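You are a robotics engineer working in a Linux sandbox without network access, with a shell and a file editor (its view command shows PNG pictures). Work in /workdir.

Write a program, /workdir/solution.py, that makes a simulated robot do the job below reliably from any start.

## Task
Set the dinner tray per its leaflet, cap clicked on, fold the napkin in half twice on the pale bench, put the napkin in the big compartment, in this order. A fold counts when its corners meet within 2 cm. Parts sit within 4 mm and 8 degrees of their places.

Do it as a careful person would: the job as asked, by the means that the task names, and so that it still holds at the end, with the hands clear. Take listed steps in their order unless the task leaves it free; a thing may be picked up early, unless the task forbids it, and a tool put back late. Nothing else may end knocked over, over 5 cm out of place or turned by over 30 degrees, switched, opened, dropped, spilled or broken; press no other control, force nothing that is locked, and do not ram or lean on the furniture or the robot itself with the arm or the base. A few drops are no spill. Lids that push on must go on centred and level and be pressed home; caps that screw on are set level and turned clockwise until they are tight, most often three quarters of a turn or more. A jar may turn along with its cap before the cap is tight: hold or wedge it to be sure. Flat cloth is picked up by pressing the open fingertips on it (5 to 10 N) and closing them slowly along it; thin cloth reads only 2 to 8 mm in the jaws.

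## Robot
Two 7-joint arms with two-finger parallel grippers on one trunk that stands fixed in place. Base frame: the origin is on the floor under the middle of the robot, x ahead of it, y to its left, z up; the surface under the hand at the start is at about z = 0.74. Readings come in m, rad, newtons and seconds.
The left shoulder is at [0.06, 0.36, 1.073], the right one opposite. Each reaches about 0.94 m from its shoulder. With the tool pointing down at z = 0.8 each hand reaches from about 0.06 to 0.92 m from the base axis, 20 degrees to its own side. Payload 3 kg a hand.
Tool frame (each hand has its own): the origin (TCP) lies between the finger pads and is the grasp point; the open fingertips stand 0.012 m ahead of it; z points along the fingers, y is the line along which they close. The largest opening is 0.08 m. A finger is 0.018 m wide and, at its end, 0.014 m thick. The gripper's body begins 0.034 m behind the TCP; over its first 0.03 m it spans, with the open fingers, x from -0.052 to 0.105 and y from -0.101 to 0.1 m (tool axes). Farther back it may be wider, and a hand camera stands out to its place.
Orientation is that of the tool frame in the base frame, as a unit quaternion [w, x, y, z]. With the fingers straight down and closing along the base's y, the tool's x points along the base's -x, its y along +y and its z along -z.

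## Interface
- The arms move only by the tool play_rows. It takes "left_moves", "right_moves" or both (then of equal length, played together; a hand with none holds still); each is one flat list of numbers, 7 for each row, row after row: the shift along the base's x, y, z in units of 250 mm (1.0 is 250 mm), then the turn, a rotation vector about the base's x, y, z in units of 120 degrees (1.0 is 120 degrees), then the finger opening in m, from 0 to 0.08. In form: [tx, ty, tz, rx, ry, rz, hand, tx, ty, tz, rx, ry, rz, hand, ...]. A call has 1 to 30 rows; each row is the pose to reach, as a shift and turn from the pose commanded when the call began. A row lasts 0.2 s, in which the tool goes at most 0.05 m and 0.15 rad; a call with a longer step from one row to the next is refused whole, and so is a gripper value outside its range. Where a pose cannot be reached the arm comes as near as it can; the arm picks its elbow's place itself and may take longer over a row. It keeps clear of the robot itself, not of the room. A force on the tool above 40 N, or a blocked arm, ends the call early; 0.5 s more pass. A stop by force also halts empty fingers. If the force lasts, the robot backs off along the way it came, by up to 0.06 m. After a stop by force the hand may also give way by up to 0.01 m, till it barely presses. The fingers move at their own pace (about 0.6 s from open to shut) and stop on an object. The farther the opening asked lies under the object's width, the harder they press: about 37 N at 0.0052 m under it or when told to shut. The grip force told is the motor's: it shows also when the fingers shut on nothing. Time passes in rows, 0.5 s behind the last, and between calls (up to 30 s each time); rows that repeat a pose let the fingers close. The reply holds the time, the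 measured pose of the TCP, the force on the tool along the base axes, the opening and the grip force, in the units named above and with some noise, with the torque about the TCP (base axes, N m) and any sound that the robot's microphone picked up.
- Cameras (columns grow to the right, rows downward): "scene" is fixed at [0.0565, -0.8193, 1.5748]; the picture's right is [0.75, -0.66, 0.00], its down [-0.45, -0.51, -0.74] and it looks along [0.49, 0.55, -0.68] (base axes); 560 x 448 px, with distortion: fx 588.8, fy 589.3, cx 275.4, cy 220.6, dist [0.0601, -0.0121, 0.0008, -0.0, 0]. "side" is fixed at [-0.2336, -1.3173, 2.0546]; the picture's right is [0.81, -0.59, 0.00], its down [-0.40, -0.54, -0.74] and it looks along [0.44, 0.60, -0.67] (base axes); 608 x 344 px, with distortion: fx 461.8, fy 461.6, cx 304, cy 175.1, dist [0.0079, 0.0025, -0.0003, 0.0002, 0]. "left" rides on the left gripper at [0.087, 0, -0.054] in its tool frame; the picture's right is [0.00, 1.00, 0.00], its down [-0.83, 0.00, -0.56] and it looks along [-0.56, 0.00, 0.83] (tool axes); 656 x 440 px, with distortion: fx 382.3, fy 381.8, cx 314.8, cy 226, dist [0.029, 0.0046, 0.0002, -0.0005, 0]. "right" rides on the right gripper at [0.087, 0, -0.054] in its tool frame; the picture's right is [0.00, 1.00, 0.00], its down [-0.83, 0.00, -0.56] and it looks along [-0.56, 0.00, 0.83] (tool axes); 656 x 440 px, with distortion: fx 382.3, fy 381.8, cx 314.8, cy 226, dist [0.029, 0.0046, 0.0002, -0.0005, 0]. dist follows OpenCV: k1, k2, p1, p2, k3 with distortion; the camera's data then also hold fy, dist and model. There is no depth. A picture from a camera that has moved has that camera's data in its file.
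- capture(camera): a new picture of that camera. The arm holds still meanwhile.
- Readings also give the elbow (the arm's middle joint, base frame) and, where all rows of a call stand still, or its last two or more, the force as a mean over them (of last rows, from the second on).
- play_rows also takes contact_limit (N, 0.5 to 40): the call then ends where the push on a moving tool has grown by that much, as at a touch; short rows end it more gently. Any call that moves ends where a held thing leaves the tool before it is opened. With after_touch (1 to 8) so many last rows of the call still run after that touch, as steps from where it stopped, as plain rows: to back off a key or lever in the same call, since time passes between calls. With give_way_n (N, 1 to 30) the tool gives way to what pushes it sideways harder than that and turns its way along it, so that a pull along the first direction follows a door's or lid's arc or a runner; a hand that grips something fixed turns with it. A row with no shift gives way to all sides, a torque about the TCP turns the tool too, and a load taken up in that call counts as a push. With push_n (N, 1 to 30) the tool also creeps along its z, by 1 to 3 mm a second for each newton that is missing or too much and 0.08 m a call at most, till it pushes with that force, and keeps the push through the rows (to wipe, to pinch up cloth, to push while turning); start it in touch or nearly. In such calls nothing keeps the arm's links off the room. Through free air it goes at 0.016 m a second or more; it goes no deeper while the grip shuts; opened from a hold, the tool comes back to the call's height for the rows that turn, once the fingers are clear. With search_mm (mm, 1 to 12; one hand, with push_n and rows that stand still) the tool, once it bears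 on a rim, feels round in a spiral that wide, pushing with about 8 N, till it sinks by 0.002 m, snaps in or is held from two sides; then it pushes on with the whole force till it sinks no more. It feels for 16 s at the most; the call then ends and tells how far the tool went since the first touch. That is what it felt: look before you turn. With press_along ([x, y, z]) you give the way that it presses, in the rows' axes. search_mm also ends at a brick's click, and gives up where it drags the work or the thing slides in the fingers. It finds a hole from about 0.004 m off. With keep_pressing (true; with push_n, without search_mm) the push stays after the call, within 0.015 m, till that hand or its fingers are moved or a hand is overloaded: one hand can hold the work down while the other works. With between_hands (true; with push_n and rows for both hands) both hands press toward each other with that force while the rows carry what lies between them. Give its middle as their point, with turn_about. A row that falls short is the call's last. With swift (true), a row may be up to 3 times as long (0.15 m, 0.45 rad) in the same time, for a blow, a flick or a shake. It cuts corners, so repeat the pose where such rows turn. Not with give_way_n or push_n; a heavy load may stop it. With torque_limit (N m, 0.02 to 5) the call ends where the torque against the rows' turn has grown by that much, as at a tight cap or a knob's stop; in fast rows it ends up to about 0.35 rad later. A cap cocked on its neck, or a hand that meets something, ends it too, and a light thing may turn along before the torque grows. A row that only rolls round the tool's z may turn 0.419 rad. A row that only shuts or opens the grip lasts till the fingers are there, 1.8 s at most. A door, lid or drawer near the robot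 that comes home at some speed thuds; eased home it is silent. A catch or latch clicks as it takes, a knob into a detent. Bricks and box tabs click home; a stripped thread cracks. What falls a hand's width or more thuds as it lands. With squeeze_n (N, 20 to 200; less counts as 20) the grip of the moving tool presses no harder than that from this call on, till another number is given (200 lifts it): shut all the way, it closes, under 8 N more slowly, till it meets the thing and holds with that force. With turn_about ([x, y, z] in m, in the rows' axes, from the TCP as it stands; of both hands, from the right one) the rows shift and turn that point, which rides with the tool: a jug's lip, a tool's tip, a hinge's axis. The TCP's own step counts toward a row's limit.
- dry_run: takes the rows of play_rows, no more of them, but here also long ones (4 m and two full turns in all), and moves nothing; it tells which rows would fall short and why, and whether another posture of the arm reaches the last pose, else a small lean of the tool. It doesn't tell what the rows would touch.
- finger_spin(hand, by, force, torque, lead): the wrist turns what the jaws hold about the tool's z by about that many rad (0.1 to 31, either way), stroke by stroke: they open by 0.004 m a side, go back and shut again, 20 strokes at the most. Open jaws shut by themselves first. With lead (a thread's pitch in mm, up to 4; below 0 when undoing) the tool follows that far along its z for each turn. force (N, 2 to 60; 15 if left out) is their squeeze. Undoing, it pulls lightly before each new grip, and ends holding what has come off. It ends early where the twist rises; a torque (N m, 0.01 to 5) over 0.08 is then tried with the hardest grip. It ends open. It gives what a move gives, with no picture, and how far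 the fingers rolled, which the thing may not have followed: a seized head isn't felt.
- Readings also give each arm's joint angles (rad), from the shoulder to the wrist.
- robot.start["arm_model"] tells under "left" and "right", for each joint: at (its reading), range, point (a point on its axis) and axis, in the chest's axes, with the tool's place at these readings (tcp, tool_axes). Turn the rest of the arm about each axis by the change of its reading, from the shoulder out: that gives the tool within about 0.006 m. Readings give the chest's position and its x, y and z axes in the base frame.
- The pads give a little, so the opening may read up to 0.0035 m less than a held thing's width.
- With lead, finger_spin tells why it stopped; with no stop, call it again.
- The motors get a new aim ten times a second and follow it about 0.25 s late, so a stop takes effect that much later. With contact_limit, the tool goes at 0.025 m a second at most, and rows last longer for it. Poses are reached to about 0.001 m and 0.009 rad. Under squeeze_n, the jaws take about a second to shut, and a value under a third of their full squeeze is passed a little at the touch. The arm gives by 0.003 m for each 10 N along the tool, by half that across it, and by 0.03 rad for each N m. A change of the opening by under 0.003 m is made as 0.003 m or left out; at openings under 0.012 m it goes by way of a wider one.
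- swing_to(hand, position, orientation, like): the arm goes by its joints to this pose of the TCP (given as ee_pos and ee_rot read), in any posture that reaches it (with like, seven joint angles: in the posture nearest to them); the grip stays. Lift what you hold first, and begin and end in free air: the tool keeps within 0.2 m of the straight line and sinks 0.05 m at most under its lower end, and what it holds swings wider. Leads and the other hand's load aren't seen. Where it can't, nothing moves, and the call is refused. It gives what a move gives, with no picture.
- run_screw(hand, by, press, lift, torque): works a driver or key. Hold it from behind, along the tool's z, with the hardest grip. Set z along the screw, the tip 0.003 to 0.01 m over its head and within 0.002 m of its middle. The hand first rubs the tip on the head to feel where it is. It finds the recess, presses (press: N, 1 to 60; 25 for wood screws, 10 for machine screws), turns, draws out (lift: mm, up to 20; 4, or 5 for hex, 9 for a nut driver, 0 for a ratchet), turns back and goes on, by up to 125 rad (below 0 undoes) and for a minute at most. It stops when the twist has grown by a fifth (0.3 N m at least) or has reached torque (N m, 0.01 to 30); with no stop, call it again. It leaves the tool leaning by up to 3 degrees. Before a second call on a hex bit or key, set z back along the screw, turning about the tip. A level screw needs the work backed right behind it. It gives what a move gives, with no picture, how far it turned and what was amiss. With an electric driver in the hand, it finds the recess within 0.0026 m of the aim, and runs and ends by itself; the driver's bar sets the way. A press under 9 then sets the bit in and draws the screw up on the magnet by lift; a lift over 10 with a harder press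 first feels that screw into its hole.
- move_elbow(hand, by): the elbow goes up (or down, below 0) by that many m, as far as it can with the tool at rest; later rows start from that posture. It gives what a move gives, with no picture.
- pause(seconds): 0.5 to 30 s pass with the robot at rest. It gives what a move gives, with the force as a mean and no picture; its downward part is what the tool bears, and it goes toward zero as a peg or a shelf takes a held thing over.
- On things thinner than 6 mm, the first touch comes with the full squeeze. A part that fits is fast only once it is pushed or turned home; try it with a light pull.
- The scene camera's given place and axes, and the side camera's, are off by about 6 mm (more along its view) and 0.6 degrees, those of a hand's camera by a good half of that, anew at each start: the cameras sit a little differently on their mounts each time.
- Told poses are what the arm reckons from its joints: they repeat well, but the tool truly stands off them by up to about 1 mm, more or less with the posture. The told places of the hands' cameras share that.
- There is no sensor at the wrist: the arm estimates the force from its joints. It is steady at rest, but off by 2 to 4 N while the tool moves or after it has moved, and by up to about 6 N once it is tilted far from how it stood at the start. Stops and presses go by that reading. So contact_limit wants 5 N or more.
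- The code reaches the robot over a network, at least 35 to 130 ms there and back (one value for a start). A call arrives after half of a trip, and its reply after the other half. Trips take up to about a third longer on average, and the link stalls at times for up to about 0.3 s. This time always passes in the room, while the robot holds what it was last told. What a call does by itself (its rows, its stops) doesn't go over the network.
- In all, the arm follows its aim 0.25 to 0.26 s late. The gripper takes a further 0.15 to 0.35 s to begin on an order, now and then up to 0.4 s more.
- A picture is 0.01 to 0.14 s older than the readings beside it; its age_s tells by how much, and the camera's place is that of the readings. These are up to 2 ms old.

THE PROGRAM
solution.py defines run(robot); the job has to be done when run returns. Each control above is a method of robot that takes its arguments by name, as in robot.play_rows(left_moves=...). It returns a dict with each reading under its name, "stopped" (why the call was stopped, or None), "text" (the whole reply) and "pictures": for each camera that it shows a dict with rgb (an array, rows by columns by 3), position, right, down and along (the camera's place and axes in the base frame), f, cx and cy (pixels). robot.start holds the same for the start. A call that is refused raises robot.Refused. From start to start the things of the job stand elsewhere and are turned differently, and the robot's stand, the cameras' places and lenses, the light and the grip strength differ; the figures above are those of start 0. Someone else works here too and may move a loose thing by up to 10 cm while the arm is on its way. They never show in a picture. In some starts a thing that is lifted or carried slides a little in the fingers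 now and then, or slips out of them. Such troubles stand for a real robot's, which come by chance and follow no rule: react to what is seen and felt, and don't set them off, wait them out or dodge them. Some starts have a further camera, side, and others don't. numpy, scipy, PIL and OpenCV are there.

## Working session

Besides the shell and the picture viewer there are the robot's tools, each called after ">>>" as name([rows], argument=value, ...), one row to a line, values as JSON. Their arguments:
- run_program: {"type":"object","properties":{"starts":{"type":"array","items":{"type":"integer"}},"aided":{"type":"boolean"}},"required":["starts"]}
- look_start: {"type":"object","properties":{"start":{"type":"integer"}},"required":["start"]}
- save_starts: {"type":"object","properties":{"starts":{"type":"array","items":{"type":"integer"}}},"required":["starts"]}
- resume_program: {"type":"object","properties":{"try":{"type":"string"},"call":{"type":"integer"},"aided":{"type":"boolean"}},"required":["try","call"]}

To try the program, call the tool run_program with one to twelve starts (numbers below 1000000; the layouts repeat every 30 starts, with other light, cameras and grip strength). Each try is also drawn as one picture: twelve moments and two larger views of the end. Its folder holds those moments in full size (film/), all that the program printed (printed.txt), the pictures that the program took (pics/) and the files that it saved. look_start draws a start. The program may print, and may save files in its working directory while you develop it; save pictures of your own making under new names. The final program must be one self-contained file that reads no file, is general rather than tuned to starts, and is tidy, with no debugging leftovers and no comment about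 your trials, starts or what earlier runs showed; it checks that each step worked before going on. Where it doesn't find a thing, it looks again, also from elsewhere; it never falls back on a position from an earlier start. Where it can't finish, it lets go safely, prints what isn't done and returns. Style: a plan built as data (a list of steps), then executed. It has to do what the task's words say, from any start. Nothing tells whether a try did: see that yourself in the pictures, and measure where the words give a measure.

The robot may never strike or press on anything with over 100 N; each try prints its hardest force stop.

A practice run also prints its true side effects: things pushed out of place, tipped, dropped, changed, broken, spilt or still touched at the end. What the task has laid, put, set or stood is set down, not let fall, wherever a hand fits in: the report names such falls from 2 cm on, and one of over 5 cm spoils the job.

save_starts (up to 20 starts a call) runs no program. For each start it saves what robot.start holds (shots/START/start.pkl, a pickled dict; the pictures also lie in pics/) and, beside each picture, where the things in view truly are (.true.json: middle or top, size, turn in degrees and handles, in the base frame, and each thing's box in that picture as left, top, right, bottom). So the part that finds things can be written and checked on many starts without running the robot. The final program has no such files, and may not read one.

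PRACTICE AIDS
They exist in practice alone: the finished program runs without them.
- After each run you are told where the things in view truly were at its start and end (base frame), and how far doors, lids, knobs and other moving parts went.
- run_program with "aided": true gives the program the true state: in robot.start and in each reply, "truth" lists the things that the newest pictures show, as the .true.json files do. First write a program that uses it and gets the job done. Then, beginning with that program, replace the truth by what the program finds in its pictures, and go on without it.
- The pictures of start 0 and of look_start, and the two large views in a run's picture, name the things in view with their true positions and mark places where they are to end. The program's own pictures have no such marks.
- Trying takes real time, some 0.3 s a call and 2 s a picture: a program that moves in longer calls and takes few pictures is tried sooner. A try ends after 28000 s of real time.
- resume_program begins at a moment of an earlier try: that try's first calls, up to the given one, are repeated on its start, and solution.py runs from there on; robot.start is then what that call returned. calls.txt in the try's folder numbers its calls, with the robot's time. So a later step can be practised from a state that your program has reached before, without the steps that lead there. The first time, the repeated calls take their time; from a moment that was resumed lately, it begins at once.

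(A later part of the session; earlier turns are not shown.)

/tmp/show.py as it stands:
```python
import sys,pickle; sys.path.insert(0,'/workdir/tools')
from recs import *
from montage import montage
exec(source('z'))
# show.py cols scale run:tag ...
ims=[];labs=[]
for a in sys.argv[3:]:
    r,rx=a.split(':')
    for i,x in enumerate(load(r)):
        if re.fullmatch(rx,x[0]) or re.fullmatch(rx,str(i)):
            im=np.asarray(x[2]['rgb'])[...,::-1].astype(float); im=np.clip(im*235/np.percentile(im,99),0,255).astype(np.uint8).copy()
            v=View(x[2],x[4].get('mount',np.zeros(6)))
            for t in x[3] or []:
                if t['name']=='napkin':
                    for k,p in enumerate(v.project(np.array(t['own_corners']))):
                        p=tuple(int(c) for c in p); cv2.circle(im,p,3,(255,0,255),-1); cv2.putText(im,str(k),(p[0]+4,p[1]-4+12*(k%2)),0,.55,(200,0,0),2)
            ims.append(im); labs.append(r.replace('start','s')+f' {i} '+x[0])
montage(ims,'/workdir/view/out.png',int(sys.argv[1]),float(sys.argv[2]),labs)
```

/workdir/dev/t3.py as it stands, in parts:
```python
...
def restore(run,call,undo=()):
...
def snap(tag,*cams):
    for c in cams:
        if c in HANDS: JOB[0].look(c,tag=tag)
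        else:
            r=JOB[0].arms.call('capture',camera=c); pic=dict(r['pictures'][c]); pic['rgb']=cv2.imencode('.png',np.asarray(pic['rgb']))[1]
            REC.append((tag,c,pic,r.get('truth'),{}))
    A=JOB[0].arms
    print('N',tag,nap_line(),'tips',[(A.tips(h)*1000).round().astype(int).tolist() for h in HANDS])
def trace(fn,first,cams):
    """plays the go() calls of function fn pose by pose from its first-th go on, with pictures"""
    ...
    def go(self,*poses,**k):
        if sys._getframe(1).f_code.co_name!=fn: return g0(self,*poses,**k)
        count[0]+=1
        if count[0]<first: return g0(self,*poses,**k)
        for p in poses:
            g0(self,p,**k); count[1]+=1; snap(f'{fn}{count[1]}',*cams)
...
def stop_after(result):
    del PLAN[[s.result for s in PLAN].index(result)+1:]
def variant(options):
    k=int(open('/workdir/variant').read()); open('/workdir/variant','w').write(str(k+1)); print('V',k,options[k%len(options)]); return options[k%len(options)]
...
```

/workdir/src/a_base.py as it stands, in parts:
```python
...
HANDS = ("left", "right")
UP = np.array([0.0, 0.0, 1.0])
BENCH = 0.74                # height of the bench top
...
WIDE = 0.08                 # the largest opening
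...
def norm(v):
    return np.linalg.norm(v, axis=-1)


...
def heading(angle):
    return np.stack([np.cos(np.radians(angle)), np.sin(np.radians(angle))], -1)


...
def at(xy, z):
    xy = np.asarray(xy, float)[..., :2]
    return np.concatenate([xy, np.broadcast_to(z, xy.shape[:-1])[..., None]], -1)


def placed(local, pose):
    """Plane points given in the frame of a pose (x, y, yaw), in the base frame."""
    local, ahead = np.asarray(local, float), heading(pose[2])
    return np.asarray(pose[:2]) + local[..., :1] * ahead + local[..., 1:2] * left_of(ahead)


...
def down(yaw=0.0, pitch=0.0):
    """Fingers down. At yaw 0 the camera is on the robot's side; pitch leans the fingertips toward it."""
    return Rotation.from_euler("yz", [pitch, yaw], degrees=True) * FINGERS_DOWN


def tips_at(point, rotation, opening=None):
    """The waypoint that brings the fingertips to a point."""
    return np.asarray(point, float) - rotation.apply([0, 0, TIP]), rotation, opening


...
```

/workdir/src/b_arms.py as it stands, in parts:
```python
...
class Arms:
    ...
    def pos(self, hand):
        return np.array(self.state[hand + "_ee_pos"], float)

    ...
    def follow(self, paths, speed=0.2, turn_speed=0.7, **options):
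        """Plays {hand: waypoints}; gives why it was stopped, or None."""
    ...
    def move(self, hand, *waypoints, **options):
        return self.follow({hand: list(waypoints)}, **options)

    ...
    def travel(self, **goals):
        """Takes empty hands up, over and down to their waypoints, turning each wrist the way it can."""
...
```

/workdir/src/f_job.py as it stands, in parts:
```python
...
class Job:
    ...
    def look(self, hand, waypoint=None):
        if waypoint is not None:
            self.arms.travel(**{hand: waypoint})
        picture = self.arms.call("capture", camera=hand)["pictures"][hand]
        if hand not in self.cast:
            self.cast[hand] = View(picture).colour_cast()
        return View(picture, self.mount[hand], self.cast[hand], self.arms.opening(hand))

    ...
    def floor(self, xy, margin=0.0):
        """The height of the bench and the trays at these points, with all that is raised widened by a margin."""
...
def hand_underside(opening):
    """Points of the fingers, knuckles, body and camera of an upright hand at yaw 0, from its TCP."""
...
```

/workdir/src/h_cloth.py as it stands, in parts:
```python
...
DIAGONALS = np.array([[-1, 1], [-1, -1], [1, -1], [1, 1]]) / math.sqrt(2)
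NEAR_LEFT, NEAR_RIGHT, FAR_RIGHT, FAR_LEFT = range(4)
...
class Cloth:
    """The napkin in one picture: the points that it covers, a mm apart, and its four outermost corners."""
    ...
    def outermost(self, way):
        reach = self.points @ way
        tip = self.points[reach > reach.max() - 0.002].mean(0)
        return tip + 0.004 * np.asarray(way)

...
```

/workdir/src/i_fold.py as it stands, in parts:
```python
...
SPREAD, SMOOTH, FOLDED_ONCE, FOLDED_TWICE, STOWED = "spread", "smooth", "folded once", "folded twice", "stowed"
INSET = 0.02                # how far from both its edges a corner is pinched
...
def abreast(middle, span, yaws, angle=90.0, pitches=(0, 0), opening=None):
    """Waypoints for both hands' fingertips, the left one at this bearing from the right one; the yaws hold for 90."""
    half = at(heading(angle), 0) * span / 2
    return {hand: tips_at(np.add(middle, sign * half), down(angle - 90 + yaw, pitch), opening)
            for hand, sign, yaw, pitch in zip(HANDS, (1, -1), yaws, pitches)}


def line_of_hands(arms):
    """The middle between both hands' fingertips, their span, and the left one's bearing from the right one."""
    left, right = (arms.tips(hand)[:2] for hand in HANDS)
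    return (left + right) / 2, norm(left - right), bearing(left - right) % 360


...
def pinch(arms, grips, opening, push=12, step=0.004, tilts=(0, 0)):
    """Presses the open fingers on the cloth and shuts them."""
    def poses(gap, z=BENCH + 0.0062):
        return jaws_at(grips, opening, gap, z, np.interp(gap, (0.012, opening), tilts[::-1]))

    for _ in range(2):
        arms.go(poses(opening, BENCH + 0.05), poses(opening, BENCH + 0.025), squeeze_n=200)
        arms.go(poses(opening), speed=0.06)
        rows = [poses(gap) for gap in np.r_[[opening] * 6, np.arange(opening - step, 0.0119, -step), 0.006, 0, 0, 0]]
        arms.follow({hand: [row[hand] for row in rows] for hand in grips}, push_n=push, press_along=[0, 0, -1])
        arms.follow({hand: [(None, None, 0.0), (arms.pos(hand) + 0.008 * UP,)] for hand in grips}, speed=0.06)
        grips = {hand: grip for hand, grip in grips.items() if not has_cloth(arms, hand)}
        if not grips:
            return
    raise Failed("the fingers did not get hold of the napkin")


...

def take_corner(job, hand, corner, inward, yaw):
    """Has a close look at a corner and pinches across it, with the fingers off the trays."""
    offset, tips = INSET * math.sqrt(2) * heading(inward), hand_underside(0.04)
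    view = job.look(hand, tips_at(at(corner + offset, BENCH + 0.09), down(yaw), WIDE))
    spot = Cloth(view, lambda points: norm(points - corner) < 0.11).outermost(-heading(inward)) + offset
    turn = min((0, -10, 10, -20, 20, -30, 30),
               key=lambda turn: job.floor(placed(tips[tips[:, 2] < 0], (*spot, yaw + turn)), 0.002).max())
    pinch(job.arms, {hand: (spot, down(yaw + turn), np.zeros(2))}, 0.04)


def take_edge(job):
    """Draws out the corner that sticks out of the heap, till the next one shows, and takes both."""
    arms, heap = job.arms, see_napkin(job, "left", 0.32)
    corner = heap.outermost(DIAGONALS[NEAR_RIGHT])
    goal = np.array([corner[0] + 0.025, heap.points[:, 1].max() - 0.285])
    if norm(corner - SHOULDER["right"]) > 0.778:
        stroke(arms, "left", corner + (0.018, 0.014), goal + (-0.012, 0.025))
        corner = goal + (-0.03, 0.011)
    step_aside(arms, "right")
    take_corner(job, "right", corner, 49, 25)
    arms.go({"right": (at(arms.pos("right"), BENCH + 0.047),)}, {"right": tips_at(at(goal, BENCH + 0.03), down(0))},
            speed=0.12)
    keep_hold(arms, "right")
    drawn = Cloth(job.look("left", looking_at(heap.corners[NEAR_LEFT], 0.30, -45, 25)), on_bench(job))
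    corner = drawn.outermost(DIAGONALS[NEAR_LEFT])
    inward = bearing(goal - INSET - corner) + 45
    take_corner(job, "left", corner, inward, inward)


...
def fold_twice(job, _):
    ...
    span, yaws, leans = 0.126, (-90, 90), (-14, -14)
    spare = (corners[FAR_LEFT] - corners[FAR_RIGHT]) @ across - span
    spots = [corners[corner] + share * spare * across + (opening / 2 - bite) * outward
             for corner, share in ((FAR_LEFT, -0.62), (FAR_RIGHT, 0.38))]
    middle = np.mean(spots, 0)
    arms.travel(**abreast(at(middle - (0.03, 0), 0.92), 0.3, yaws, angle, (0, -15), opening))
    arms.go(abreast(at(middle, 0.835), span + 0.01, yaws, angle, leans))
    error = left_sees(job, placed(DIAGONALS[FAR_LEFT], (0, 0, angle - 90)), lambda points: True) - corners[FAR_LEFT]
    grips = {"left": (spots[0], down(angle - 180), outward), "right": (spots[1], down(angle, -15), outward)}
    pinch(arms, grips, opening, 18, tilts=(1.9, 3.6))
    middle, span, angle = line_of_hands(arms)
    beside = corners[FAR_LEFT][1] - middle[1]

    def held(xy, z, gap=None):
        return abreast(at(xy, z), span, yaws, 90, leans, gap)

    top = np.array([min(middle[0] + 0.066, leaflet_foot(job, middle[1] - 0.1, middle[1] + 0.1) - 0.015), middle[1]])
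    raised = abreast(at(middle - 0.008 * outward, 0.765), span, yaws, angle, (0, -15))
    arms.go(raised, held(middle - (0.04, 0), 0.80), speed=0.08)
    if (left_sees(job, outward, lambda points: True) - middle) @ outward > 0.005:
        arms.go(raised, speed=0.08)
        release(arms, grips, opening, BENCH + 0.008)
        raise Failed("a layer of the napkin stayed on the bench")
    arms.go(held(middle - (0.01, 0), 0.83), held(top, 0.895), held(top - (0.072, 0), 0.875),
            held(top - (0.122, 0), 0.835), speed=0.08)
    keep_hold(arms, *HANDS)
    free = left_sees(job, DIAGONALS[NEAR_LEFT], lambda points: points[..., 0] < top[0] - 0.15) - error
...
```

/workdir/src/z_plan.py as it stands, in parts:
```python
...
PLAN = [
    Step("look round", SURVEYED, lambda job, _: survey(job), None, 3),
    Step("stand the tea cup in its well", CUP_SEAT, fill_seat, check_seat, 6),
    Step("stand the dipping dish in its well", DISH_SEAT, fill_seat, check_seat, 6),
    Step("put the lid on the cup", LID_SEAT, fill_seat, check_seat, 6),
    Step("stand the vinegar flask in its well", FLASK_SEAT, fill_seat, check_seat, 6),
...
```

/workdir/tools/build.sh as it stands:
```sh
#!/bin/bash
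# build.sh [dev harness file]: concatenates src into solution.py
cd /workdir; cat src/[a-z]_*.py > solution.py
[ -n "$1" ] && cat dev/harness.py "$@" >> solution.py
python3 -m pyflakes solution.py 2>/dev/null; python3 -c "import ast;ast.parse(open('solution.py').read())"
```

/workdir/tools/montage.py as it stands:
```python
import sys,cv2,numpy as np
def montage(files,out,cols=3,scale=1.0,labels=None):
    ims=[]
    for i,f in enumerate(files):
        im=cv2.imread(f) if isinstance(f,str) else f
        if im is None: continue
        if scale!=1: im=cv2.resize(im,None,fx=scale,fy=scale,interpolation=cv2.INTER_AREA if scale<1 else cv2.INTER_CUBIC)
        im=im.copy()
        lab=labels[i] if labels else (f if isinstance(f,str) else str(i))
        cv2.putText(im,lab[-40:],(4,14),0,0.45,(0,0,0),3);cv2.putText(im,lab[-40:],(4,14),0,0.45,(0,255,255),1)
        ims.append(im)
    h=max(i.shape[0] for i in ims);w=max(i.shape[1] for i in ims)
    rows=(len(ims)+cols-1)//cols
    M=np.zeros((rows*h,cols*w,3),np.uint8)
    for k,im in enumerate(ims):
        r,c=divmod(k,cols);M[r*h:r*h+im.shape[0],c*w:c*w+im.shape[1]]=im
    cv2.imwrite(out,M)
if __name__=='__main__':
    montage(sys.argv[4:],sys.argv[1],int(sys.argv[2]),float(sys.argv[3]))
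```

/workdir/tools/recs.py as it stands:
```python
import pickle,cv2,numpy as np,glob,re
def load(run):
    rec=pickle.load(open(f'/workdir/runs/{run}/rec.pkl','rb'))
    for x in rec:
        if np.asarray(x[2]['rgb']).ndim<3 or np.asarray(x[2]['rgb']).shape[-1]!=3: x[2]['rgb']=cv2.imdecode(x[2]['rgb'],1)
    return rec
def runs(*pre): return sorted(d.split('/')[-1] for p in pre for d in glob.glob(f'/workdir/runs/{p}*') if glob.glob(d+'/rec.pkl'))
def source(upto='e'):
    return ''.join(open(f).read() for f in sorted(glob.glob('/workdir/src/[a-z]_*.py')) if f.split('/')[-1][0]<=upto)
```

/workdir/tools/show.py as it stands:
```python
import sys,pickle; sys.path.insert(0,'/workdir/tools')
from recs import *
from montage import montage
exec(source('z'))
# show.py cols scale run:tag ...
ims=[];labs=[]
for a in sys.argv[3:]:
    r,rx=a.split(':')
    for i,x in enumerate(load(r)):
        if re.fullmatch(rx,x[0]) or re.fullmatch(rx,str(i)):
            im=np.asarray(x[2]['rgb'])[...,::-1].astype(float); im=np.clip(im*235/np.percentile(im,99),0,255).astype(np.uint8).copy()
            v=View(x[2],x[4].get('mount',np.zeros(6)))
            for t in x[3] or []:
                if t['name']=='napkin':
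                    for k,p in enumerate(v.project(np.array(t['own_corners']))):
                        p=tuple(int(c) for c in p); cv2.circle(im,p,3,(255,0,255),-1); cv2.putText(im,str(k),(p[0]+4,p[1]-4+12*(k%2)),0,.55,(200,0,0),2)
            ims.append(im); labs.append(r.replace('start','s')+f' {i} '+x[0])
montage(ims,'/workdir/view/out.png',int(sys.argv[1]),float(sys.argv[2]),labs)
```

View /workdir/view/out.png

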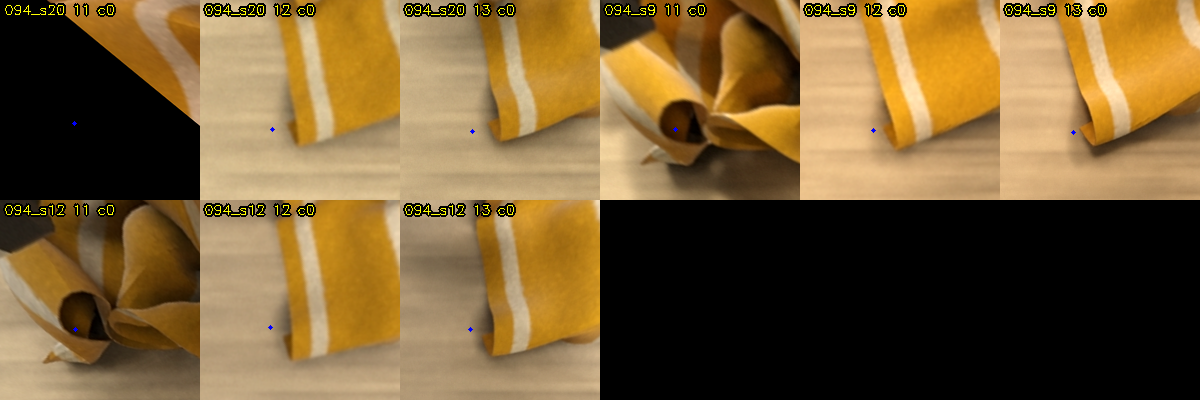

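```bash
cd /workdir && python3 - <<'E'
p='src/i_fold.py'; s=open(p).read()
i=s.index('def take_corner('); j=s.index('def take_edge(')
s=s[:i]+'''def take_corner(job, hand, corner, inward, yaw):
    """Pinches across a corner, turned from the yaw given as little as keeps the fingers off the trays."""
    spot, tips = corner + INSET * math.sqrt(2) * heading(inward), hand_underside(0.04)
    turn = min((0, -10, 10, -20, 20, -30, 30),
               key=lambda turn: job.floor(placed(tips[tips[:, 2] < 0], (*spot, yaw + turn)), 0.002).max())
    job.arms.travel(**{hand: tips_at(at(spot, BENCH + 0.09), down(yaw + turn), 0.04)})
    pinch(job.arms, {hand: (spot, down(yaw + turn), np.zeros(2))}, 0.04)


'''+s[j:]
s=s.replace('''    take_corner(job, "right", corner, 49, 25)
''','''    view = job.look("right", tips_at(at(corner + INSET, BENCH + 0.09), down(25), WIDE))
    corner = Cloth(view, lambda points: norm(points - corner) < 0.11).outermost(DIAGONALS[NEAR_RIGHT])
    take_corner(job, "right", corner, 49, 25)
''')
s=s.replace('take_corner(job, "left", corner, inward, inward)','take_corner(job, "left", corner - 0.002 * heading(inward), inward, inward)')
open(p,'w').write(s)
E
grep 'STEP.*fold_twice call' runs/094_start12/log.txt | head -1
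cat > dev/x.py <<'E'
restore('094_start12',75)
def fold_twice(job,_):
    A=job.arms
    A.travel(**abreast((.56,-.175,.92),.3,(-90,90),90,(0,-15),.054))
    for x in (.57,):
      for ang in (84,90,97):
        for leans in ((0,-15),(0,-20),(-5,-15),(-14,-14)):
            A.go(abreast((x,-.175,.80),.16,(-90,90),ang,leans))
            A.follow({h:[w] for h,w in abreast((x,-.175,.80),.08,(-90,90),ang,leans).items()},speed=.02)
            print('X',x,ang,leans,round(line_of_hands(A)[1]*1000))
    A.go(abreast((x,-.175,.80),.16,(-90,90),ang,leans))
    raise KeyError
PLAN[-2]=PLAN[-2]._replace(act=fold_twice)
E
tools/build.sh dev/t2.py dev/t3.py dev/x.py
```

```text
STEP fold it in half again fold_twice call 75
```

>>> resume_program(try="094_start12", call=75, aided=true)

```text
start 12: the program ran to its end; ended at 228 s after 26 calls; force stops 0; side effects: none; picture: runs/096_start12/film.png
truly, at the start (base frame, m): tea cup middle [0.441, 0.177, 0.78], turned -93.0 degrees; dipping dish middle [0.438, 0.095, 0.757], turned -93.0 degrees; vinegar flask middle [0.434, 0.019, 0.779], turned -93.0 degrees; tea cup lid middle [0.517, 0.133, 0.758], turned -93.0 degrees; walnut chopstick middle [0.349, 0.101, 0.759], turned -93.0 degrees; walnut chopstick middle [0.383, 0.1, 0.759], turned -93.0 degrees; flask cap middle [0.513, 0.044, 0.754], turned -93.0 degrees; napkin middle [0.672, 0.265, 0.757], its own corners [[0.613, 0.327, 0.741], [0.594, 0.187, 0.741], [0.751, 0.199, 0.741], [0.734, 0.344, 0.741]], 25% lying open; pale bench top [0.696, -0.25, 0.74], turned -90.0 degrees; big compartment top [0.576, -0.525, 0.745], turned -90.0 degrees; grey prep tray middle [0.441, 0.097, 0.748], turned -93.0 degrees; dinner tray leaflet middle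 [0.748, -0.129, 0.873], turned -89.0 degrees; bamboo peg middle [0.597, 0.525, 0.791], turned -90.0 degrees; bamboo peg middle [0.553, 0.525, 0.791], turned -90.0 degrees; bamboo peg middle [0.509, 0.525, 0.791], turned -90.0 degrees; bamboo peg middle [0.465, 0.525, 0.791], turned -90.0 degrees
truly, at the end (base frame, m): tea cup middle [0.441, 0.177, 0.78], turned -93.0 degrees; dipping dish middle [0.438, 0.095, 0.757], turned -93.0 degrees; vinegar flask middle [0.434, 0.019, 0.779], turned -93.0 degrees; tea cup lid middle [0.517, 0.133, 0.758], turned -93.0 degrees; walnut chopstick middle [0.349, 0.101, 0.759], turned -93.0 degrees; walnut chopstick middle [0.383, 0.1, 0.759], turned -93.0 degrees; flask cap middle [0.513, 0.044, 0.754], turned -93.0 degrees; napkin middle [0.433, -0.169, 0.742], its own corners [[0.282, -0.092, 0.725], [0.278, -0.103, 0.725], [0.59, -0.096, 0.741], [0.585, -0.09, 0.742]], 51% lying open; pale bench top [0.696, -0.25, 0.74], turned -90.0 degrees; big compartment top [0.576, -0.525, 0.745], turned -90.0 degrees; dinner tray leaflet middle [0.748, -0.129, 0.873], turned -89.0 degrees; grey prep tray middle [0.441, 0.097, 0.748], turned -93.0 degrees; dinner tray middle [0.521, -0.525, 0.748], turned -90.0 degrees
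```

```bash
cd /workdir && grep -E '^(X|[a-z])' runs/096_start12/log.txt
```

```text
X 0.57 84 (0, -15) 86
X 0.57 84 (0, -20) 81
X 0.57 84 (-5, -15) 81
X 0.57 84 (-14, -14) 79
X 0.57 90 (0, -15) 86
X 0.57 90 (0, -20) 81
X 0.57 90 (-5, -15) 81
X 0.57 90 (-14, -14) 80
X 0.57 97 (0, -15) 86
X 0.57 97 (0, -20) 81
X 0.57 97 (-5, -15) 81
X 0.57 97 (-14, -14) 80
```

```bash
cd /workdir && cat > /tmp/j.py <<'E'
import sys,pickle
for r in sys.argv[1:]:
    R=pickle.load(open(f'/workdir/runs/{r}/rec.pkl','rb')); last=''
    for i,x in enumerate(R):
        if x[0]=='left_sees' and last!='left_sees':
            s=x[4]; print(r,i,s['call'],[round(v,2) for v in s['left_joint angles']],s['left_elbow'],[round(v,2) for v in s['right_joint angles']],s['right_elbow'])
        last=x[0]
E
python3 /tmp/j.py 094_start12 092_start21 094_start9 093_start20; grep -m3 -E 'SHORT' runs/092_start21/log.txt | cut -c1-400; grep -m2 SHORT runs/096_start12/log.txt | cut -c1-400
```

```text
094_start12 18 78 [0.57, 0.67, 0.15, 1.75, 0.17, 0.58, -1.01] [0.2731, 0.2091, 1.2691] [0.21, 0.33, -0.02, 2.29, 0.5, 0.53, -1.82] [0.237, -0.323, 1.3451]
094_start12 21 91 [0.65, 0.67, 0.07, 1.75, 0.27, 0.58, -1.07] [0.2639, 0.1981, 1.2702] [0.64, 0.37, -0.45, 2.27, 0.74, 0.61, -1.98] [0.2282, -0.279, 1.3411]
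092_start21 0 3 [0.16, 0.93, 0.63, 1.49, -0.42, 0.74, -0.74] [0.342, 0.2658, 1.2082] [-0.01, 0.45, 0.17, 2.1, 0.31, 0.58, -1.68] [0.2711, -0.3482, 1.3221]
092_start21 2 10 [0.18, 0.87, 0.59, 1.72, -0.46, 0.55, -0.62] [0.332, 0.263, 1.2259] [-0.06, 0.41, 0.25, 2.33, 0.37, 0.4, -1.73] [0.2598, -0.351, 1.3309]
092_start21 5 24 [0.24, 0.87, 0.52, 1.52, -0.29, 0.71, -0.79] [0.33, 0.251, 1.2211] [0.31, 0.43, -0.14, 2.12, 0.54, 0.61, -1.83] [0.26, -0.308, 1.3259]
092_start21 8 37 [0.3, 0.85, 0.44, 1.52, -0.19, 0.69, -0.85] [0.3229, 0.241, 1.2261] [0.51, 0.46, -0.35, 2.11, 0.67, 0.66, -1.91] [0.256, -0.2829, 1.3219]
092_start21 11 50 [0.35, 0.83, 0.38, 1.52, -0.13, 0.69, -0.9] [0.3178, 0.233, 1.228] [0.59, 0.47, -0.43, 2.1, 0.73, 0.68, -1.95] [0.254, -0.2711, 1.3201]
094_start9 17 72 [0.15, 0.86, 0.57, 1.58, -0.34, 0.68, -0.79] [0.334, 0.272, 1.227] [0.06, 0.45, 0.13, 2.1, 0.34, 0.58, -1.68] [0.2709, -0.3361, 1.321]
093_start20 0 3 [0.5, 0.84, 0.07, 1.42, 0.21, 0.76, -1.18] [0.3119, 0.216, 1.222] [-0.12, 0.61, 0.36, 1.89, 0.06, 0.64, -1.44] [0.3059, -0.3599, 1.288]
093_start20 2 10 [0.41, 0.78, 0.24, 1.69, 0.07, 0.56, -1.06] [0.3079, 0.2312, 1.2408] [-0.15, 0.56, 0.4, 2.13, 0.07, 0.45, -1.45] [0.295, -0.3628, 1.2999]
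093_start20 5 24 [0.46, 0.82, 0.12, 1.47, 0.17, 0.74, -1.15] [0.3121, 0.222, 1.228] [-0.01, 0.58, 0.24, 1.9, 0.17, 0.64, -1.52] [0.3, -0.3421, 1.2941]
093_start20 7 31 [0.29, 0.79, 0.36, 1.72, -0.09, 0.55, -0.96] [0.3191, 0.2511, 1.2402] [-0.04, 0.53, 0.3, 2.14, 0.21, 0.45, -1.54] [0.2881, -0.3449, 1.3058]
093_start20 10 45 [0.35, 0.86, 0.27, 1.43, 0.03, 0.75, -1.1] [0.3259, 0.2398, 1.2189] [0.17, 0.56, 0.06, 1.9, 0.35, 0.64, -1.61] [0.2949, -0.316, 1.296]
093_start20 12 52 [0.09, 0.88, 0.6, 1.68, -0.42, 0.61, -0.75] [0.3421, 0.2881, 1.2223] [0.13, 0.51, 0.13, 2.13, 0.38, 0.48, -1.66] [0.283, -0.319, 1.308]
093_start20 15 66 [0.15, 0.95, 0.55, 1.38, -0.3, 0.81, -0.96] [0.349, 0.274, 1.199] [0.28, 0.57, -0.07, 1.89, 0.45, 0.66, -1.65] [0.2922, -0.2989, 1.2951]
093_start20 17 73 [-0.03, 0.98, 0.76, 1.65, -0.66, 0.67, -0.63] [0.3569, 0.312, 1.2] [0.28, 0.52, -0.01, 2.1, 0.5, 0.52, -1.73] [0.2789, -0.2982, 1.3069]
  #25 play_rows {'squeeze_n': 200} rt=1.6 t=216.8 | l[3] [0.626, -0.1188, 0.795] F[1.0, -1.2, -1.6] o=0.054 g=0.0 | r[3] [0.6288, -0.2416, 0.7762] F[0.4, 0.5, 1.3] o=0.0538 g=0.1 || left hand SHORT: row 3 (row 3: the arm would meet the other arm; short by 0.019 m and 0.0 rad)
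  #26 play_rows {} rt=0.8 t=217.7 | l[2] [0.6257, -0.1185, 0.8149] F[0.7, -1.1, -0.2] o=0.054 g=0.1 || left hand SHORT: row 2 (row 2: the arm would meet the other arm; short by 0.02 m and 0.0 rad)
  #27 play_rows {} rt=0.7 t=218.5 | l[2] [0.6257, -0.1186, 0.8149] F[0.7, -0.9, -0.2] o=0.054 g=0.0 || left hand SHORT: row 1 (row 1: the arm would meet the other arm; short by 0.038 m and 0.0 rad)
```

```bash
cd /workdir && cat > dev/x.py <<'E'
restore('094_start12',75)
def fold_twice(job,_):
    A=job.arms
    def J(t): print('X',t,round(line_of_hands(A)[1]*1000),[np.round(A.state[h+'_joint angles'],2).tolist() for h in HANDS])
    for sp,span,ln in ((.2,.126,-15),(.04,.126,-15),(.2,.126,-20),(.2,.116,-20),(.04,.106,-15)):
        A.travel(**abreast((.55,-.173,.92),.3,(-90,90),96.7,(0,-15),.054))
        A.go(abreast((.58,-.173,.835),.136,(-90,90),96.7,(-14,-14))); J('above')
        r=A.follow({h:[w,(w[0]-.025*UP,)] for h,w in abreast((.58,-.173,.79),span,(-90,90),96.7,(0,ln)).items()},speed=sp); J((sp,span,ln,r))
        A.move('right',(A.pos('right')+(0,-.05,.02),)); A.move('left',(A.pos('left')+(0,.05,.02),))
    raise KeyError
PLAN[-2]=PLAN[-2]._replace(act=fold_twice)
E
tools/build.sh dev/t2.py dev/t3.py dev/x.py
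```

```text
(no output)
```

>>> resume_program(try="094_start12", call=75, aided=true)

```text
start 12: the program ran to its end; ended at 215 s after 25 calls; force stops 0; side effects: none; picture: runs/097_start12/film.png
truly, at the start (base frame, m): tea cup middle [0.441, 0.177, 0.78], turned -93.0 degrees; dipping dish middle [0.438, 0.095, 0.757], turned -93.0 degrees; vinegar flask middle [0.434, 0.019, 0.779], turned -93.0 degrees; tea cup lid middle [0.517, 0.133, 0.758], turned -93.0 degrees; walnut chopstick middle [0.349, 0.101, 0.759], turned -93.0 degrees; walnut chopstick middle [0.383, 0.1, 0.759], turned -93.0 degrees; flask cap middle [0.513, 0.044, 0.754], turned -93.0 degrees; napkin middle [0.672, 0.265, 0.757], its own corners [[0.613, 0.327, 0.741], [0.594, 0.187, 0.741], [0.751, 0.199, 0.741], [0.734, 0.344, 0.741]], 25% lying open; pale bench top [0.696, -0.25, 0.74], turned -90.0 degrees; big compartment top [0.576, -0.525, 0.745], turned -90.0 degrees; grey prep tray middle [0.441, 0.097, 0.748], turned -93.0 degrees; dinner tray leaflet middle [0.748, -0.129, 0.873], turned -89.0 degrees; bamboo peg middle [0.597, 0.525, 0.791], turned -90.0 degrees; bamboo peg middle [0.553, 0.525, 0.791], turned -90.0 degrees; bamboo peg middle [0.509, 0.525, 0.791], turned -90.0 degrees; bamboo peg middle [0.465, 0.525, 0.791], turned -90.0 degrees
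truly, at the end (base frame, m): tea cup middle [0.441, 0.177, 0.78], turned -93.0 degrees; dipping dish middle [0.438, 0.095, 0.757], turned -93.0 degrees; vinegar flask middle [0.434, 0.019, 0.779], turned -93.0 degrees; tea cup lid middle [0.517, 0.133, 0.758], turned -93.0 degrees; walnut chopstick middle [0.349, 0.101, 0.759], turned -93.0 degrees; walnut chopstick middle [0.383, 0.1, 0.759], turned -93.0 degrees; flask cap middle [0.513, 0.044, 0.754], turned -93.0 degrees; napkin middle [0.433, -0.169, 0.742], its own corners [[0.282, -0.092, 0.725], [0.278, -0.103, 0.725], [0.59, -0.096, 0.741], [0.585, -0.09, 0.742]], 51% lying open; pale bench top [0.696, -0.25, 0.74], turned -90.0 degrees; big compartment top [0.576, -0.525, 0.745], turned -90.0 degrees; dinner tray leaflet middle [0.748, -0.129, 0.873], turned -89.0 degrees; grey prep tray middle [0.441, 0.097, 0.748], turned -93.0 degrees; dinner tray middle [0.521, -0.525, 0.748], turned -90.0 degrees
```

```bash
cd /workdir && grep -E '^(X|[a-z])' runs/097_start12/log.txt; grep -o 'SHORT.*' runs/097_start12/log.txt
```

```text
X above 136 [[0.59, 0.65, 0.14, 1.79, 0.16, 0.53, -0.89], [0.18, 0.35, 0.01, 2.25, 0.45, 0.57, -1.88]]
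X (0.2, 0.126, -15, 'the left arm fell short') 127 [[0.73, 0.8, 0.01, 1.6, 0.01, 0.74, -0.72], [0.14, 0.46, 0.06, 2.22, 0.52, 0.5, -1.96]]
X above 136 [[0.62, 0.65, 0.1, 1.79, 0.19, 0.54, -0.91], [0.18, 0.35, 0.01, 2.25, 0.46, 0.57, -1.89]]
X (0.04, 0.126, -15, None) 126 [[0.76, 0.85, -0.02, 1.57, 0.04, 0.71, -0.74], [0.04, 0.53, 0.16, 2.21, 0.44, 0.43, -1.91]]
X above 136 [[0.65, 0.65, 0.08, 1.79, 0.22, 0.54, -0.92], [0.01, 0.36, 0.17, 2.24, 0.36, 0.56, -1.82]]
X (0.2, 0.126, -20, None) 126 [[0.78, 0.86, -0.04, 1.56, 0.06, 0.72, -0.74], [-0.05, 0.55, 0.23, 2.2, 0.54, 0.45, -2.04]]
X above 136 [[0.66, 0.65, 0.07, 1.79, 0.24, 0.54, -0.95], [-0.03, 0.36, 0.21, 2.26, 0.35, 0.54, -1.82]]
X (0.2, 0.116, -20, None) 116 [[0.8, 0.87, -0.06, 1.55, 0.07, 0.73, -0.74], [-0.08, 0.55, 0.27, 2.2, 0.5, 0.44, -1.99]]
X above 136 [[0.7, 0.65, 0.02, 1.78, 0.27, 0.55, -0.96], [-0.06, 0.36, 0.24, 2.26, 0.3, 0.54, -1.78]]
X (0.04, 0.106, -15, None) 105 [[0.83, 0.88, -0.09, 1.52, 0.11, 0.74, -0.76], [-0.45, 0.64, 0.59, 2.22, -0.2, 0.39, -1.45]]
SHORT: row 2 (row 2: the arm would meet the other arm; short by 0.003 m and 0.017 rad)
```

```bash
cd /workdir && python3 - <<'E'
p='src/i_fold.py'; s=open(p).read()
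s=s.replace("poses(opening, BENCH + 0.025), squeeze_n=200)","poses(opening, BENCH + 0.025), speed=0.06, squeeze_n=200)")
s=s.replace("down(angle, -15), outward)","down(angle, -17), outward)").replace("yaws, angle, (0, -15))\n    arms.go(raised","yaws, angle, (0, -17))\n    arms.go(raised")
open(p,'w').write(s)
E
grep -n '\-1[57])' src/i_fold.py | cut -c1-150; grep -E 'STEP.*(twice|stow)' runs/094_start9/log.txt
cat > dev/x.py <<'E'
restore('094_start9',69)
trace('fold_twice',4,['left'])
stop_after(FOLDED_TWICE)
E
tools/build.sh dev/t2.py dev/t3.py dev/x.py
```

```text
137:    arms.go(held(far, 1.02), held(0.205, 0.90), held(0.135, 0.825, -15), held(0.085, 0.80, -15),
138:            held(0.073, 0.765, -15), held(0.06, 0.747, -15), speed=0.1)
140:            held(0.054, 0.775, -15), held(0.074, 0.81, -15), held(0.115, 0.88, -15), speed=0.1)
222:    arms.travel(**abreast(at(middle - (0.03, 0), 0.92), 0.3, yaws, angle, (0, -15), opening))
225:    grips = {"left": (spots[0], down(angle - 180), outward), "right": (spots[1], down(angle, -17), outward)}
234:    raised = abreast(at(middle - 0.008 * outward, 0.765), span, yaws, angle, (0, -17))
STEP fold it in half again fold_twice call 69
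STEP fold it in half again check_fold_twice call 84
STEP put the napkin in the big compartment stow call 87
STEP put the napkin in the big compartment check_stowed call 95
```

>>> resume_program(try="094_start9", call=69, aided=true)

```text
start 9: the program ran to its end; ended at 224 s after 42 calls; force stops 0; side effects: none; picture: runs/098_start9/film.png
truly, at the start (base frame, m): tea cup middle [0.429, 0.186, 0.78], turned -89.0 degrees; dipping dish middle [0.43, 0.104, 0.757], turned -89.0 degrees; vinegar flask middle [0.431, 0.028, 0.779], turned -89.0 degrees; tea cup lid middle [0.507, 0.147, 0.758], turned -89.0 degrees; walnut chopstick middle [0.341, 0.105, 0.759], turned -89.0 degrees; walnut chopstick middle [0.375, 0.105, 0.759], turned -89.0 degrees; flask cap middle [0.508, 0.057, 0.754], turned -89.0 degrees; napkin middle [0.672, 0.265, 0.757], its own corners [[0.613, 0.327, 0.741], [0.594, 0.187, 0.741], [0.751, 0.199, 0.741], [0.734, 0.344, 0.741]], 25% lying open; pale bench top [0.696, -0.25, 0.74], turned -90.0 degrees; big compartment top [0.576, -0.525, 0.745], turned -90.0 degrees; dinner tray leaflet middle [0.87, -0.243, 0.873], turned -84.0 degrees; bamboo peg middle [0.597, 0.525, 0.791], turned -90.0 degrees; bamboo peg middle [0.553, 0.525, 0.791], turned -90.0 degrees; dinner tray middle [0.521, -0.525, 0.748], turned -90.0 degrees; bamboo peg middle [0.509, 0.525, 0.791], turned -90.0 degrees; chopstick cup middle [0.686, 0.548, 0.79], turned -90.0 degrees
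truly, at the end (base frame, m): tea cup middle [0.429, 0.186, 0.78], turned -89.0 degrees; dipping dish middle [0.43, 0.104, 0.757], turned -89.0 degrees; vinegar flask middle [0.431, 0.028, 0.779], turned -89.0 degrees; tea cup lid middle [0.507, 0.147, 0.758], turned -89.0 degrees; walnut chopstick middle [0.341, 0.105, 0.759], turned -89.0 degrees; walnut chopstick middle [0.375, 0.105, 0.759], turned -89.0 degrees; flask cap middle [0.508, 0.057, 0.754], turned -89.0 degrees; napkin middle [0.54, -0.131, 0.745], its own corners [[0.475, -0.047, 0.741], [0.479, -0.06, 0.741], [0.479, -0.043, 0.758], [0.478, -0.039, 0.756]], 25% lying open; pale bench top [0.696, -0.25, 0.74], turned -90.0 degrees; big compartment top [0.576, -0.525, 0.745], turned -90.0 degrees; dinner tray leaflet middle [0.87, -0.243, 0.873], turned -84.0 degrees; bamboo peg middle [0.465, 0.525, 0.791], turned -90.0 degrees; bamboo peg middle [0.509, 0.525, 0.791], turned -90.0 degrees; bamboo peg middle [0.465, 0.57, 0.791], turned -90.0 degrees; bamboo peg middle [0.553, 0.525, 0.791], turned -90.0 degrees; bamboo peg middle [0.509, 0.57, 0.791], turned -90.0 degrees
```

```bash
cd /workdir && grep -E '^(N fold|P|[a-z])' runs/098_start9/log.txt | sed -E 's/ open .* d13 [0-9]+//'; python3 tools/show.py 5 0.38 "098_start9:fold_twice([12569]|1[01234])"
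```

```text
P [('left', 0.0041, 14.2), ('right', 0.0122, 23.5)]
N fold_twice1 [[475,-50,741],[479,-63,743],[545,-57,790],[546,-52,793]] tips [[545, -69, 795], [546, -196, 795]]
N fold_twice2 [[475,-50,741],[479,-63,743],[531,-57,770],[532,-53,773]] tips [[531, -70, 774], [530, -196, 775]]
N fold_twice3 [[475,-50,741],[479,-63,742],[528,-50,746],[525,-45,748]] tips [[530, -69, 776], [530, -196, 774]]
N fold_twice4 [[475,-50,741],[479,-63,742],[528,-50,746],[525,-45,748]] tips [[531, -70, 775], [530, -197, 775]]
N fold_twice5 [[475,-50,741],[479,-63,742],[528,-50,746],[525,-45,748]] tips [[530, -70, 775], [531, -196, 775]]
N fold_twice6 [[475,-50,741],[479,-63,742],[528,-50,746],[525,-45,748]] tips [[531, -70, 775], [531, -197, 775]]
N fold_twice7 [[475,-50,741],[479,-63,742],[528,-50,746],[525,-45,748]] tips [[551, -70, 795], [549, -197, 796]]
N fold_twice8 [[475,-50,741],[479,-63,742],[528,-50,746],[525,-45,748]] tips [[554, -70, 794], [554, -196, 794]]
N fold_twice9 [[475,-50,741],[479,-63,742],[528,-50,746],[525,-45,748]] tips [[555, -70, 775], [554, -196, 775]]
N fold_twice10 [[475,-50,741],[479,-62,742],[527,-49,746],[524,-43,749]] tips [[554, -70, 751], [555, -197, 751]]
N fold_twice11 [[475,-48,741],[479,-60,741],[485,-44,758],[484,-40,756]] tips [[507, -70, 751], [507, -196, 751]]
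N fold_twice12 [[475,-48,740],[479,-60,740],[483,-45,757],[478,-40,755]] tips [[506, -69, 746], [506, -196, 746]]
N fold_twice13 [[475,-48,740],[479,-60,740],[482,-45,757],[478,-40,755]] tips [[506, -70, 746], [507, -196, 744]]
N fold_twice14 [[475,-47,741],[479,-60,741],[479,-43,758],[478,-39,756]] tips [[507, -70, 827], [506, -197, 829]]
```

View /workdir/view/out.png

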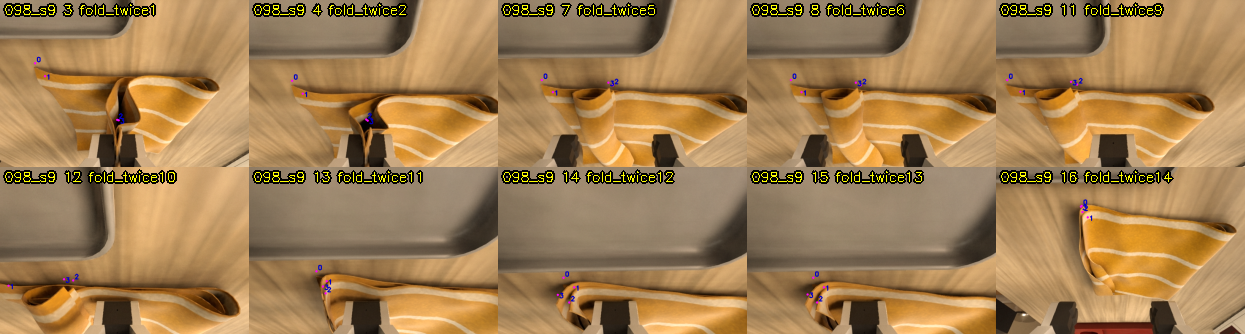

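```bash
cd /workdir && cat runs/098_start9/calls.txt | tail -42 | head -36 | awk '{printf "%s:%s ",$1,substr($4,1,1)}'; echo; grep -nE '^  #|^N fold' runs/098_start9/log.txt | cut -c1-24 | tr '\n' ' ' | cut -c1-1500
```

```text
70:p 71:p 72:c 73:p 74:p 75:p 76:p 77:p 78:c 79:p 80:c 81:p 82:c 83:p 84:c 85:p 86:c 87:p 88:c 89:p 90:c 91:p 92:c 93:p 94:c 95:p 96:c 97:p 98:c 99:p 100:c 101:p 102:c 103:p 104:c 105:p 
2:  #1 play_rows {} rt=2 3:  #2 play_rows {} rt=2 4:  #3 capture {'camera' 9:  #4 play_rows {'squee 10:  #5 play_rows {} rt= 11:  #6 play_rows {'push 12:  #7 play_rows {} rt= 14:  #8 play_rows {} rt= 15:  #9 capture {'camera 20:  #10 play_rows {} rt 21:  #11 capture {'camer 26:  #12 play_rows {} rt 27:  #13 capture {'camer 29:N fold_twice1 [[475,- 30:  #14 play_rows {} rt 31:  #15 capture {'camer 33:N fold_twice2 [[475,- 34:  #16 play_rows {} rt 35:  #17 capture {'camer 37:N fold_twice3 [[475,- 38:  #18 play_rows {} rt 39:  #19 capture {'camer 41:N fold_twice4 [[475,- 42:  #20 play_rows {} rt 43:  #21 capture {'camer 45:N fold_twice5 [[475,- 46:  #22 play_rows {} rt 47:  #23 capture {'camer 49:N fold_twice6 [[475,- 50:  #24 play_rows {} rt 51:  #25 capture {'camer 53:N fold_twice7 [[475,- 54:  #26 play_rows {} rt 55:  #27 capture {'camer 57:N fold_twice8 [[475,- 58:  #28 play_rows {} rt 59:  #29 capture {'camer 61:N fold_twice9 [[475,- 62:  #30 play_rows {} rt 63:  #31 capture {'camer 65:N fold_twice10 [[475, 66:  #32 play_rows {} rt 67:  #33 capture {'camer 69:N fold_twice11 [[475, 70:  #34 play_rows {} rt 71:  #35 capture {'camer 73:N fold_twice12 [[475, 74:  #36 play_rows {} rt 75:  #37 capture {'camer 77:N fold_twice13 [[475, 78:  #38 play_rows {} rt 79:  #39 capture {'camer 81:N fold_twice14 [[475, 83:  #40 play_rows {} rt 84:  #41 play_rows {} rt 85:  #42 capture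 {'camer 
```

```bash
cd /workdir && cat > dev/x.py <<'E'
restore('094_start9',69)
V=variant([
 [(.062,.775),(.062,.751),(-.006,.751),(-.02,.751),(-.02,.83)],
 [(.062,.775),(.062,.751),(.014,.751),(.008,.77),(-.018,.77),(-.022,.746),(-.022,.746),(-.022,.83)],
 [(.062,.775),(.062,.756),(.0,.756),(-.02,.754),(-.024,.745),(-.024,.745),(-.024,.83)],
])
def fold_twice(job,_):
    A=job.arms; m,span,ang=line_of_hands(A); end=m-(.062,0)
    for a,z in V:
        A.go(abreast(at(end+(a,0),z),span,(-90,90),90,(-14,-14)),speed=.06)
        if z<.76 or z>.8: snap(f'w{a}','left')
    raise KeyError
PLAN[-2]=PLAN[-2]._replace(act=fold_twice)
E
echo 0 > variant; tools/build.sh dev/t2.py dev/t3.py dev/x.py
```

```text
(no output)
```

>>> resume_program(try="098_start9", call=96, aided=true)

```text
start 9: the program ran to its end; ended at 216 s after 9 calls; force stops 0; side effects: none; picture: runs/099_start9/film.png
truly, at the start (base frame, m): tea cup middle [0.429, 0.186, 0.78], turned -89.0 degrees; dipping dish middle [0.43, 0.104, 0.757], turned -89.0 degrees; vinegar flask middle [0.431, 0.028, 0.779], turned -89.0 degrees; tea cup lid middle [0.507, 0.147, 0.758], turned -89.0 degrees; walnut chopstick middle [0.341, 0.105, 0.759], turned -89.0 degrees; walnut chopstick middle [0.375, 0.105, 0.759], turned -89.0 degrees; flask cap middle [0.508, 0.057, 0.754], turned -89.0 degrees; napkin middle [0.672, 0.265, 0.757], its own corners [[0.613, 0.327, 0.741], [0.594, 0.187, 0.741], [0.751, 0.199, 0.741], [0.734, 0.344, 0.741]], 25% lying open; pale bench top [0.696, -0.25, 0.74], turned -90.0 degrees; big compartment top [0.576, -0.525, 0.745], turned -90.0 degrees; dinner tray leaflet middle [0.87, -0.243, 0.873], turned -84.0 degrees; bamboo peg middle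 [0.597, 0.525, 0.791], turned -90.0 degrees; bamboo peg middle [0.553, 0.525, 0.791], turned -90.0 degrees; dinner tray middle [0.521, -0.525, 0.748], turned -90.0 degrees; bamboo peg middle [0.509, 0.525, 0.791], turned -90.0 degrees; chopstick cup middle [0.686, 0.548, 0.79], turned -90.0 degrees
truly, at the end (base frame, m): tea cup middle [0.429, 0.186, 0.78], turned -89.0 degrees; dipping dish middle [0.43, 0.104, 0.757], turned -89.0 degrees; vinegar flask middle [0.431, 0.028, 0.779], turned -89.0 degrees; tea cup lid middle [0.507, 0.147, 0.758], turned -89.0 degrees; walnut chopstick middle [0.341, 0.105, 0.759], turned -89.0 degrees; walnut chopstick middle [0.375, 0.105, 0.759], turned -89.0 degrees; flask cap middle [0.508, 0.057, 0.754], turned -89.0 degrees; napkin middle [0.54, -0.131, 0.744], its own corners [[0.475, -0.049, 0.741], [0.479, -0.062, 0.741], [0.479, -0.046, 0.762], [0.468, -0.039, 0.747]], 29% lying open; pale bench top [0.696, -0.25, 0.74], turned -90.0 degrees; big compartment top [0.576, -0.525, 0.745], turned -90.0 degrees; grey prep tray middle [0.433, 0.106, 0.748], turned -89.0 degrees; dinner tray middle [0.521, -0.525, 0.748], turned -90.0 degrees; dinner tray leaflet middle [0.87, -0.243, 0.873], turned -84.0 degrees
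V 0 [(0.062, 0.775), (0.062, 0.751), (-0.006, 0.751), (-0.02, 0.751), (-0.02, 0.83)]
```

>>> resume_program(try="098_start9", call=96, aided=true)

```text
start 9: the program ran to its end; ended at 219 s after 13 calls; force stops 0; side effects: none; picture: runs/100_start9/film.png
truly, at the start (base frame, m): tea cup middle [0.429, 0.186, 0.78], turned -89.0 degrees; dipping dish middle [0.43, 0.104, 0.757], turned -89.0 degrees; vinegar flask middle [0.431, 0.028, 0.779], turned -89.0 degrees; tea cup lid middle [0.507, 0.147, 0.758], turned -89.0 degrees; walnut chopstick middle [0.341, 0.105, 0.759], turned -89.0 degrees; walnut chopstick middle [0.375, 0.105, 0.759], turned -89.0 degrees; flask cap middle [0.508, 0.057, 0.754], turned -89.0 degrees; napkin middle [0.672, 0.265, 0.757], its own corners [[0.613, 0.327, 0.741], [0.594, 0.187, 0.741], [0.751, 0.199, 0.741], [0.734, 0.344, 0.741]], 25% lying open; pale bench top [0.696, -0.25, 0.74], turned -90.0 degrees; big compartment top [0.576, -0.525, 0.745], turned -90.0 degrees; dinner tray leaflet middle [0.87, -0.243, 0.873], turned -84.0 degrees; bamboo peg middle [0.597, 0.525, 0.791], turned -90.0 degrees; bamboo peg middle [0.553, 0.525, 0.791], turned -90.0 degrees; dinner tray middle [0.521, -0.525, 0.748], turned -90.0 degrees; bamboo peg middle [0.509, 0.525, 0.791], turned -90.0 degrees; chopstick cup middle [0.686, 0.548, 0.79], turned -90.0 degrees
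truly, at the end (base frame, m): tea cup middle [0.429, 0.186, 0.78], turned -89.0 degrees; dipping dish middle [0.43, 0.104, 0.757], turned -89.0 degrees; vinegar flask middle [0.431, 0.028, 0.779], turned -89.0 degrees; tea cup lid middle [0.507, 0.147, 0.758], turned -89.0 degrees; walnut chopstick middle [0.341, 0.105, 0.759], turned -89.0 degrees; walnut chopstick middle [0.375, 0.105, 0.759], turned -89.0 degrees; flask cap middle [0.508, 0.057, 0.754], turned -89.0 degrees; napkin middle [0.542, -0.131, 0.744], its own corners [[0.475, -0.05, 0.741], [0.479, -0.062, 0.74], [0.472, -0.045, 0.749], [0.468, -0.04, 0.744]], 28% lying open; pale bench top [0.696, -0.25, 0.74], turned -90.0 degrees; big compartment top [0.576, -0.525, 0.745], turned -90.0 degrees; grey prep tray middle [0.433, 0.106, 0.748], turned -89.0 degrees; dinner tray middle [0.521, -0.525, 0.748], turned -90.0 degrees; dinner tray leaflet middle [0.87, -0.243, 0.873], turned -84.0 degrees
V 1 [(0.062, 0.775), (0.062, 0.751), (0.014, 0.751), (0.008, 0.77), (-0.018, 0.77), (-0.022, 0.746), (-0.022, 0.746), (-0.022, 0.83)]
```

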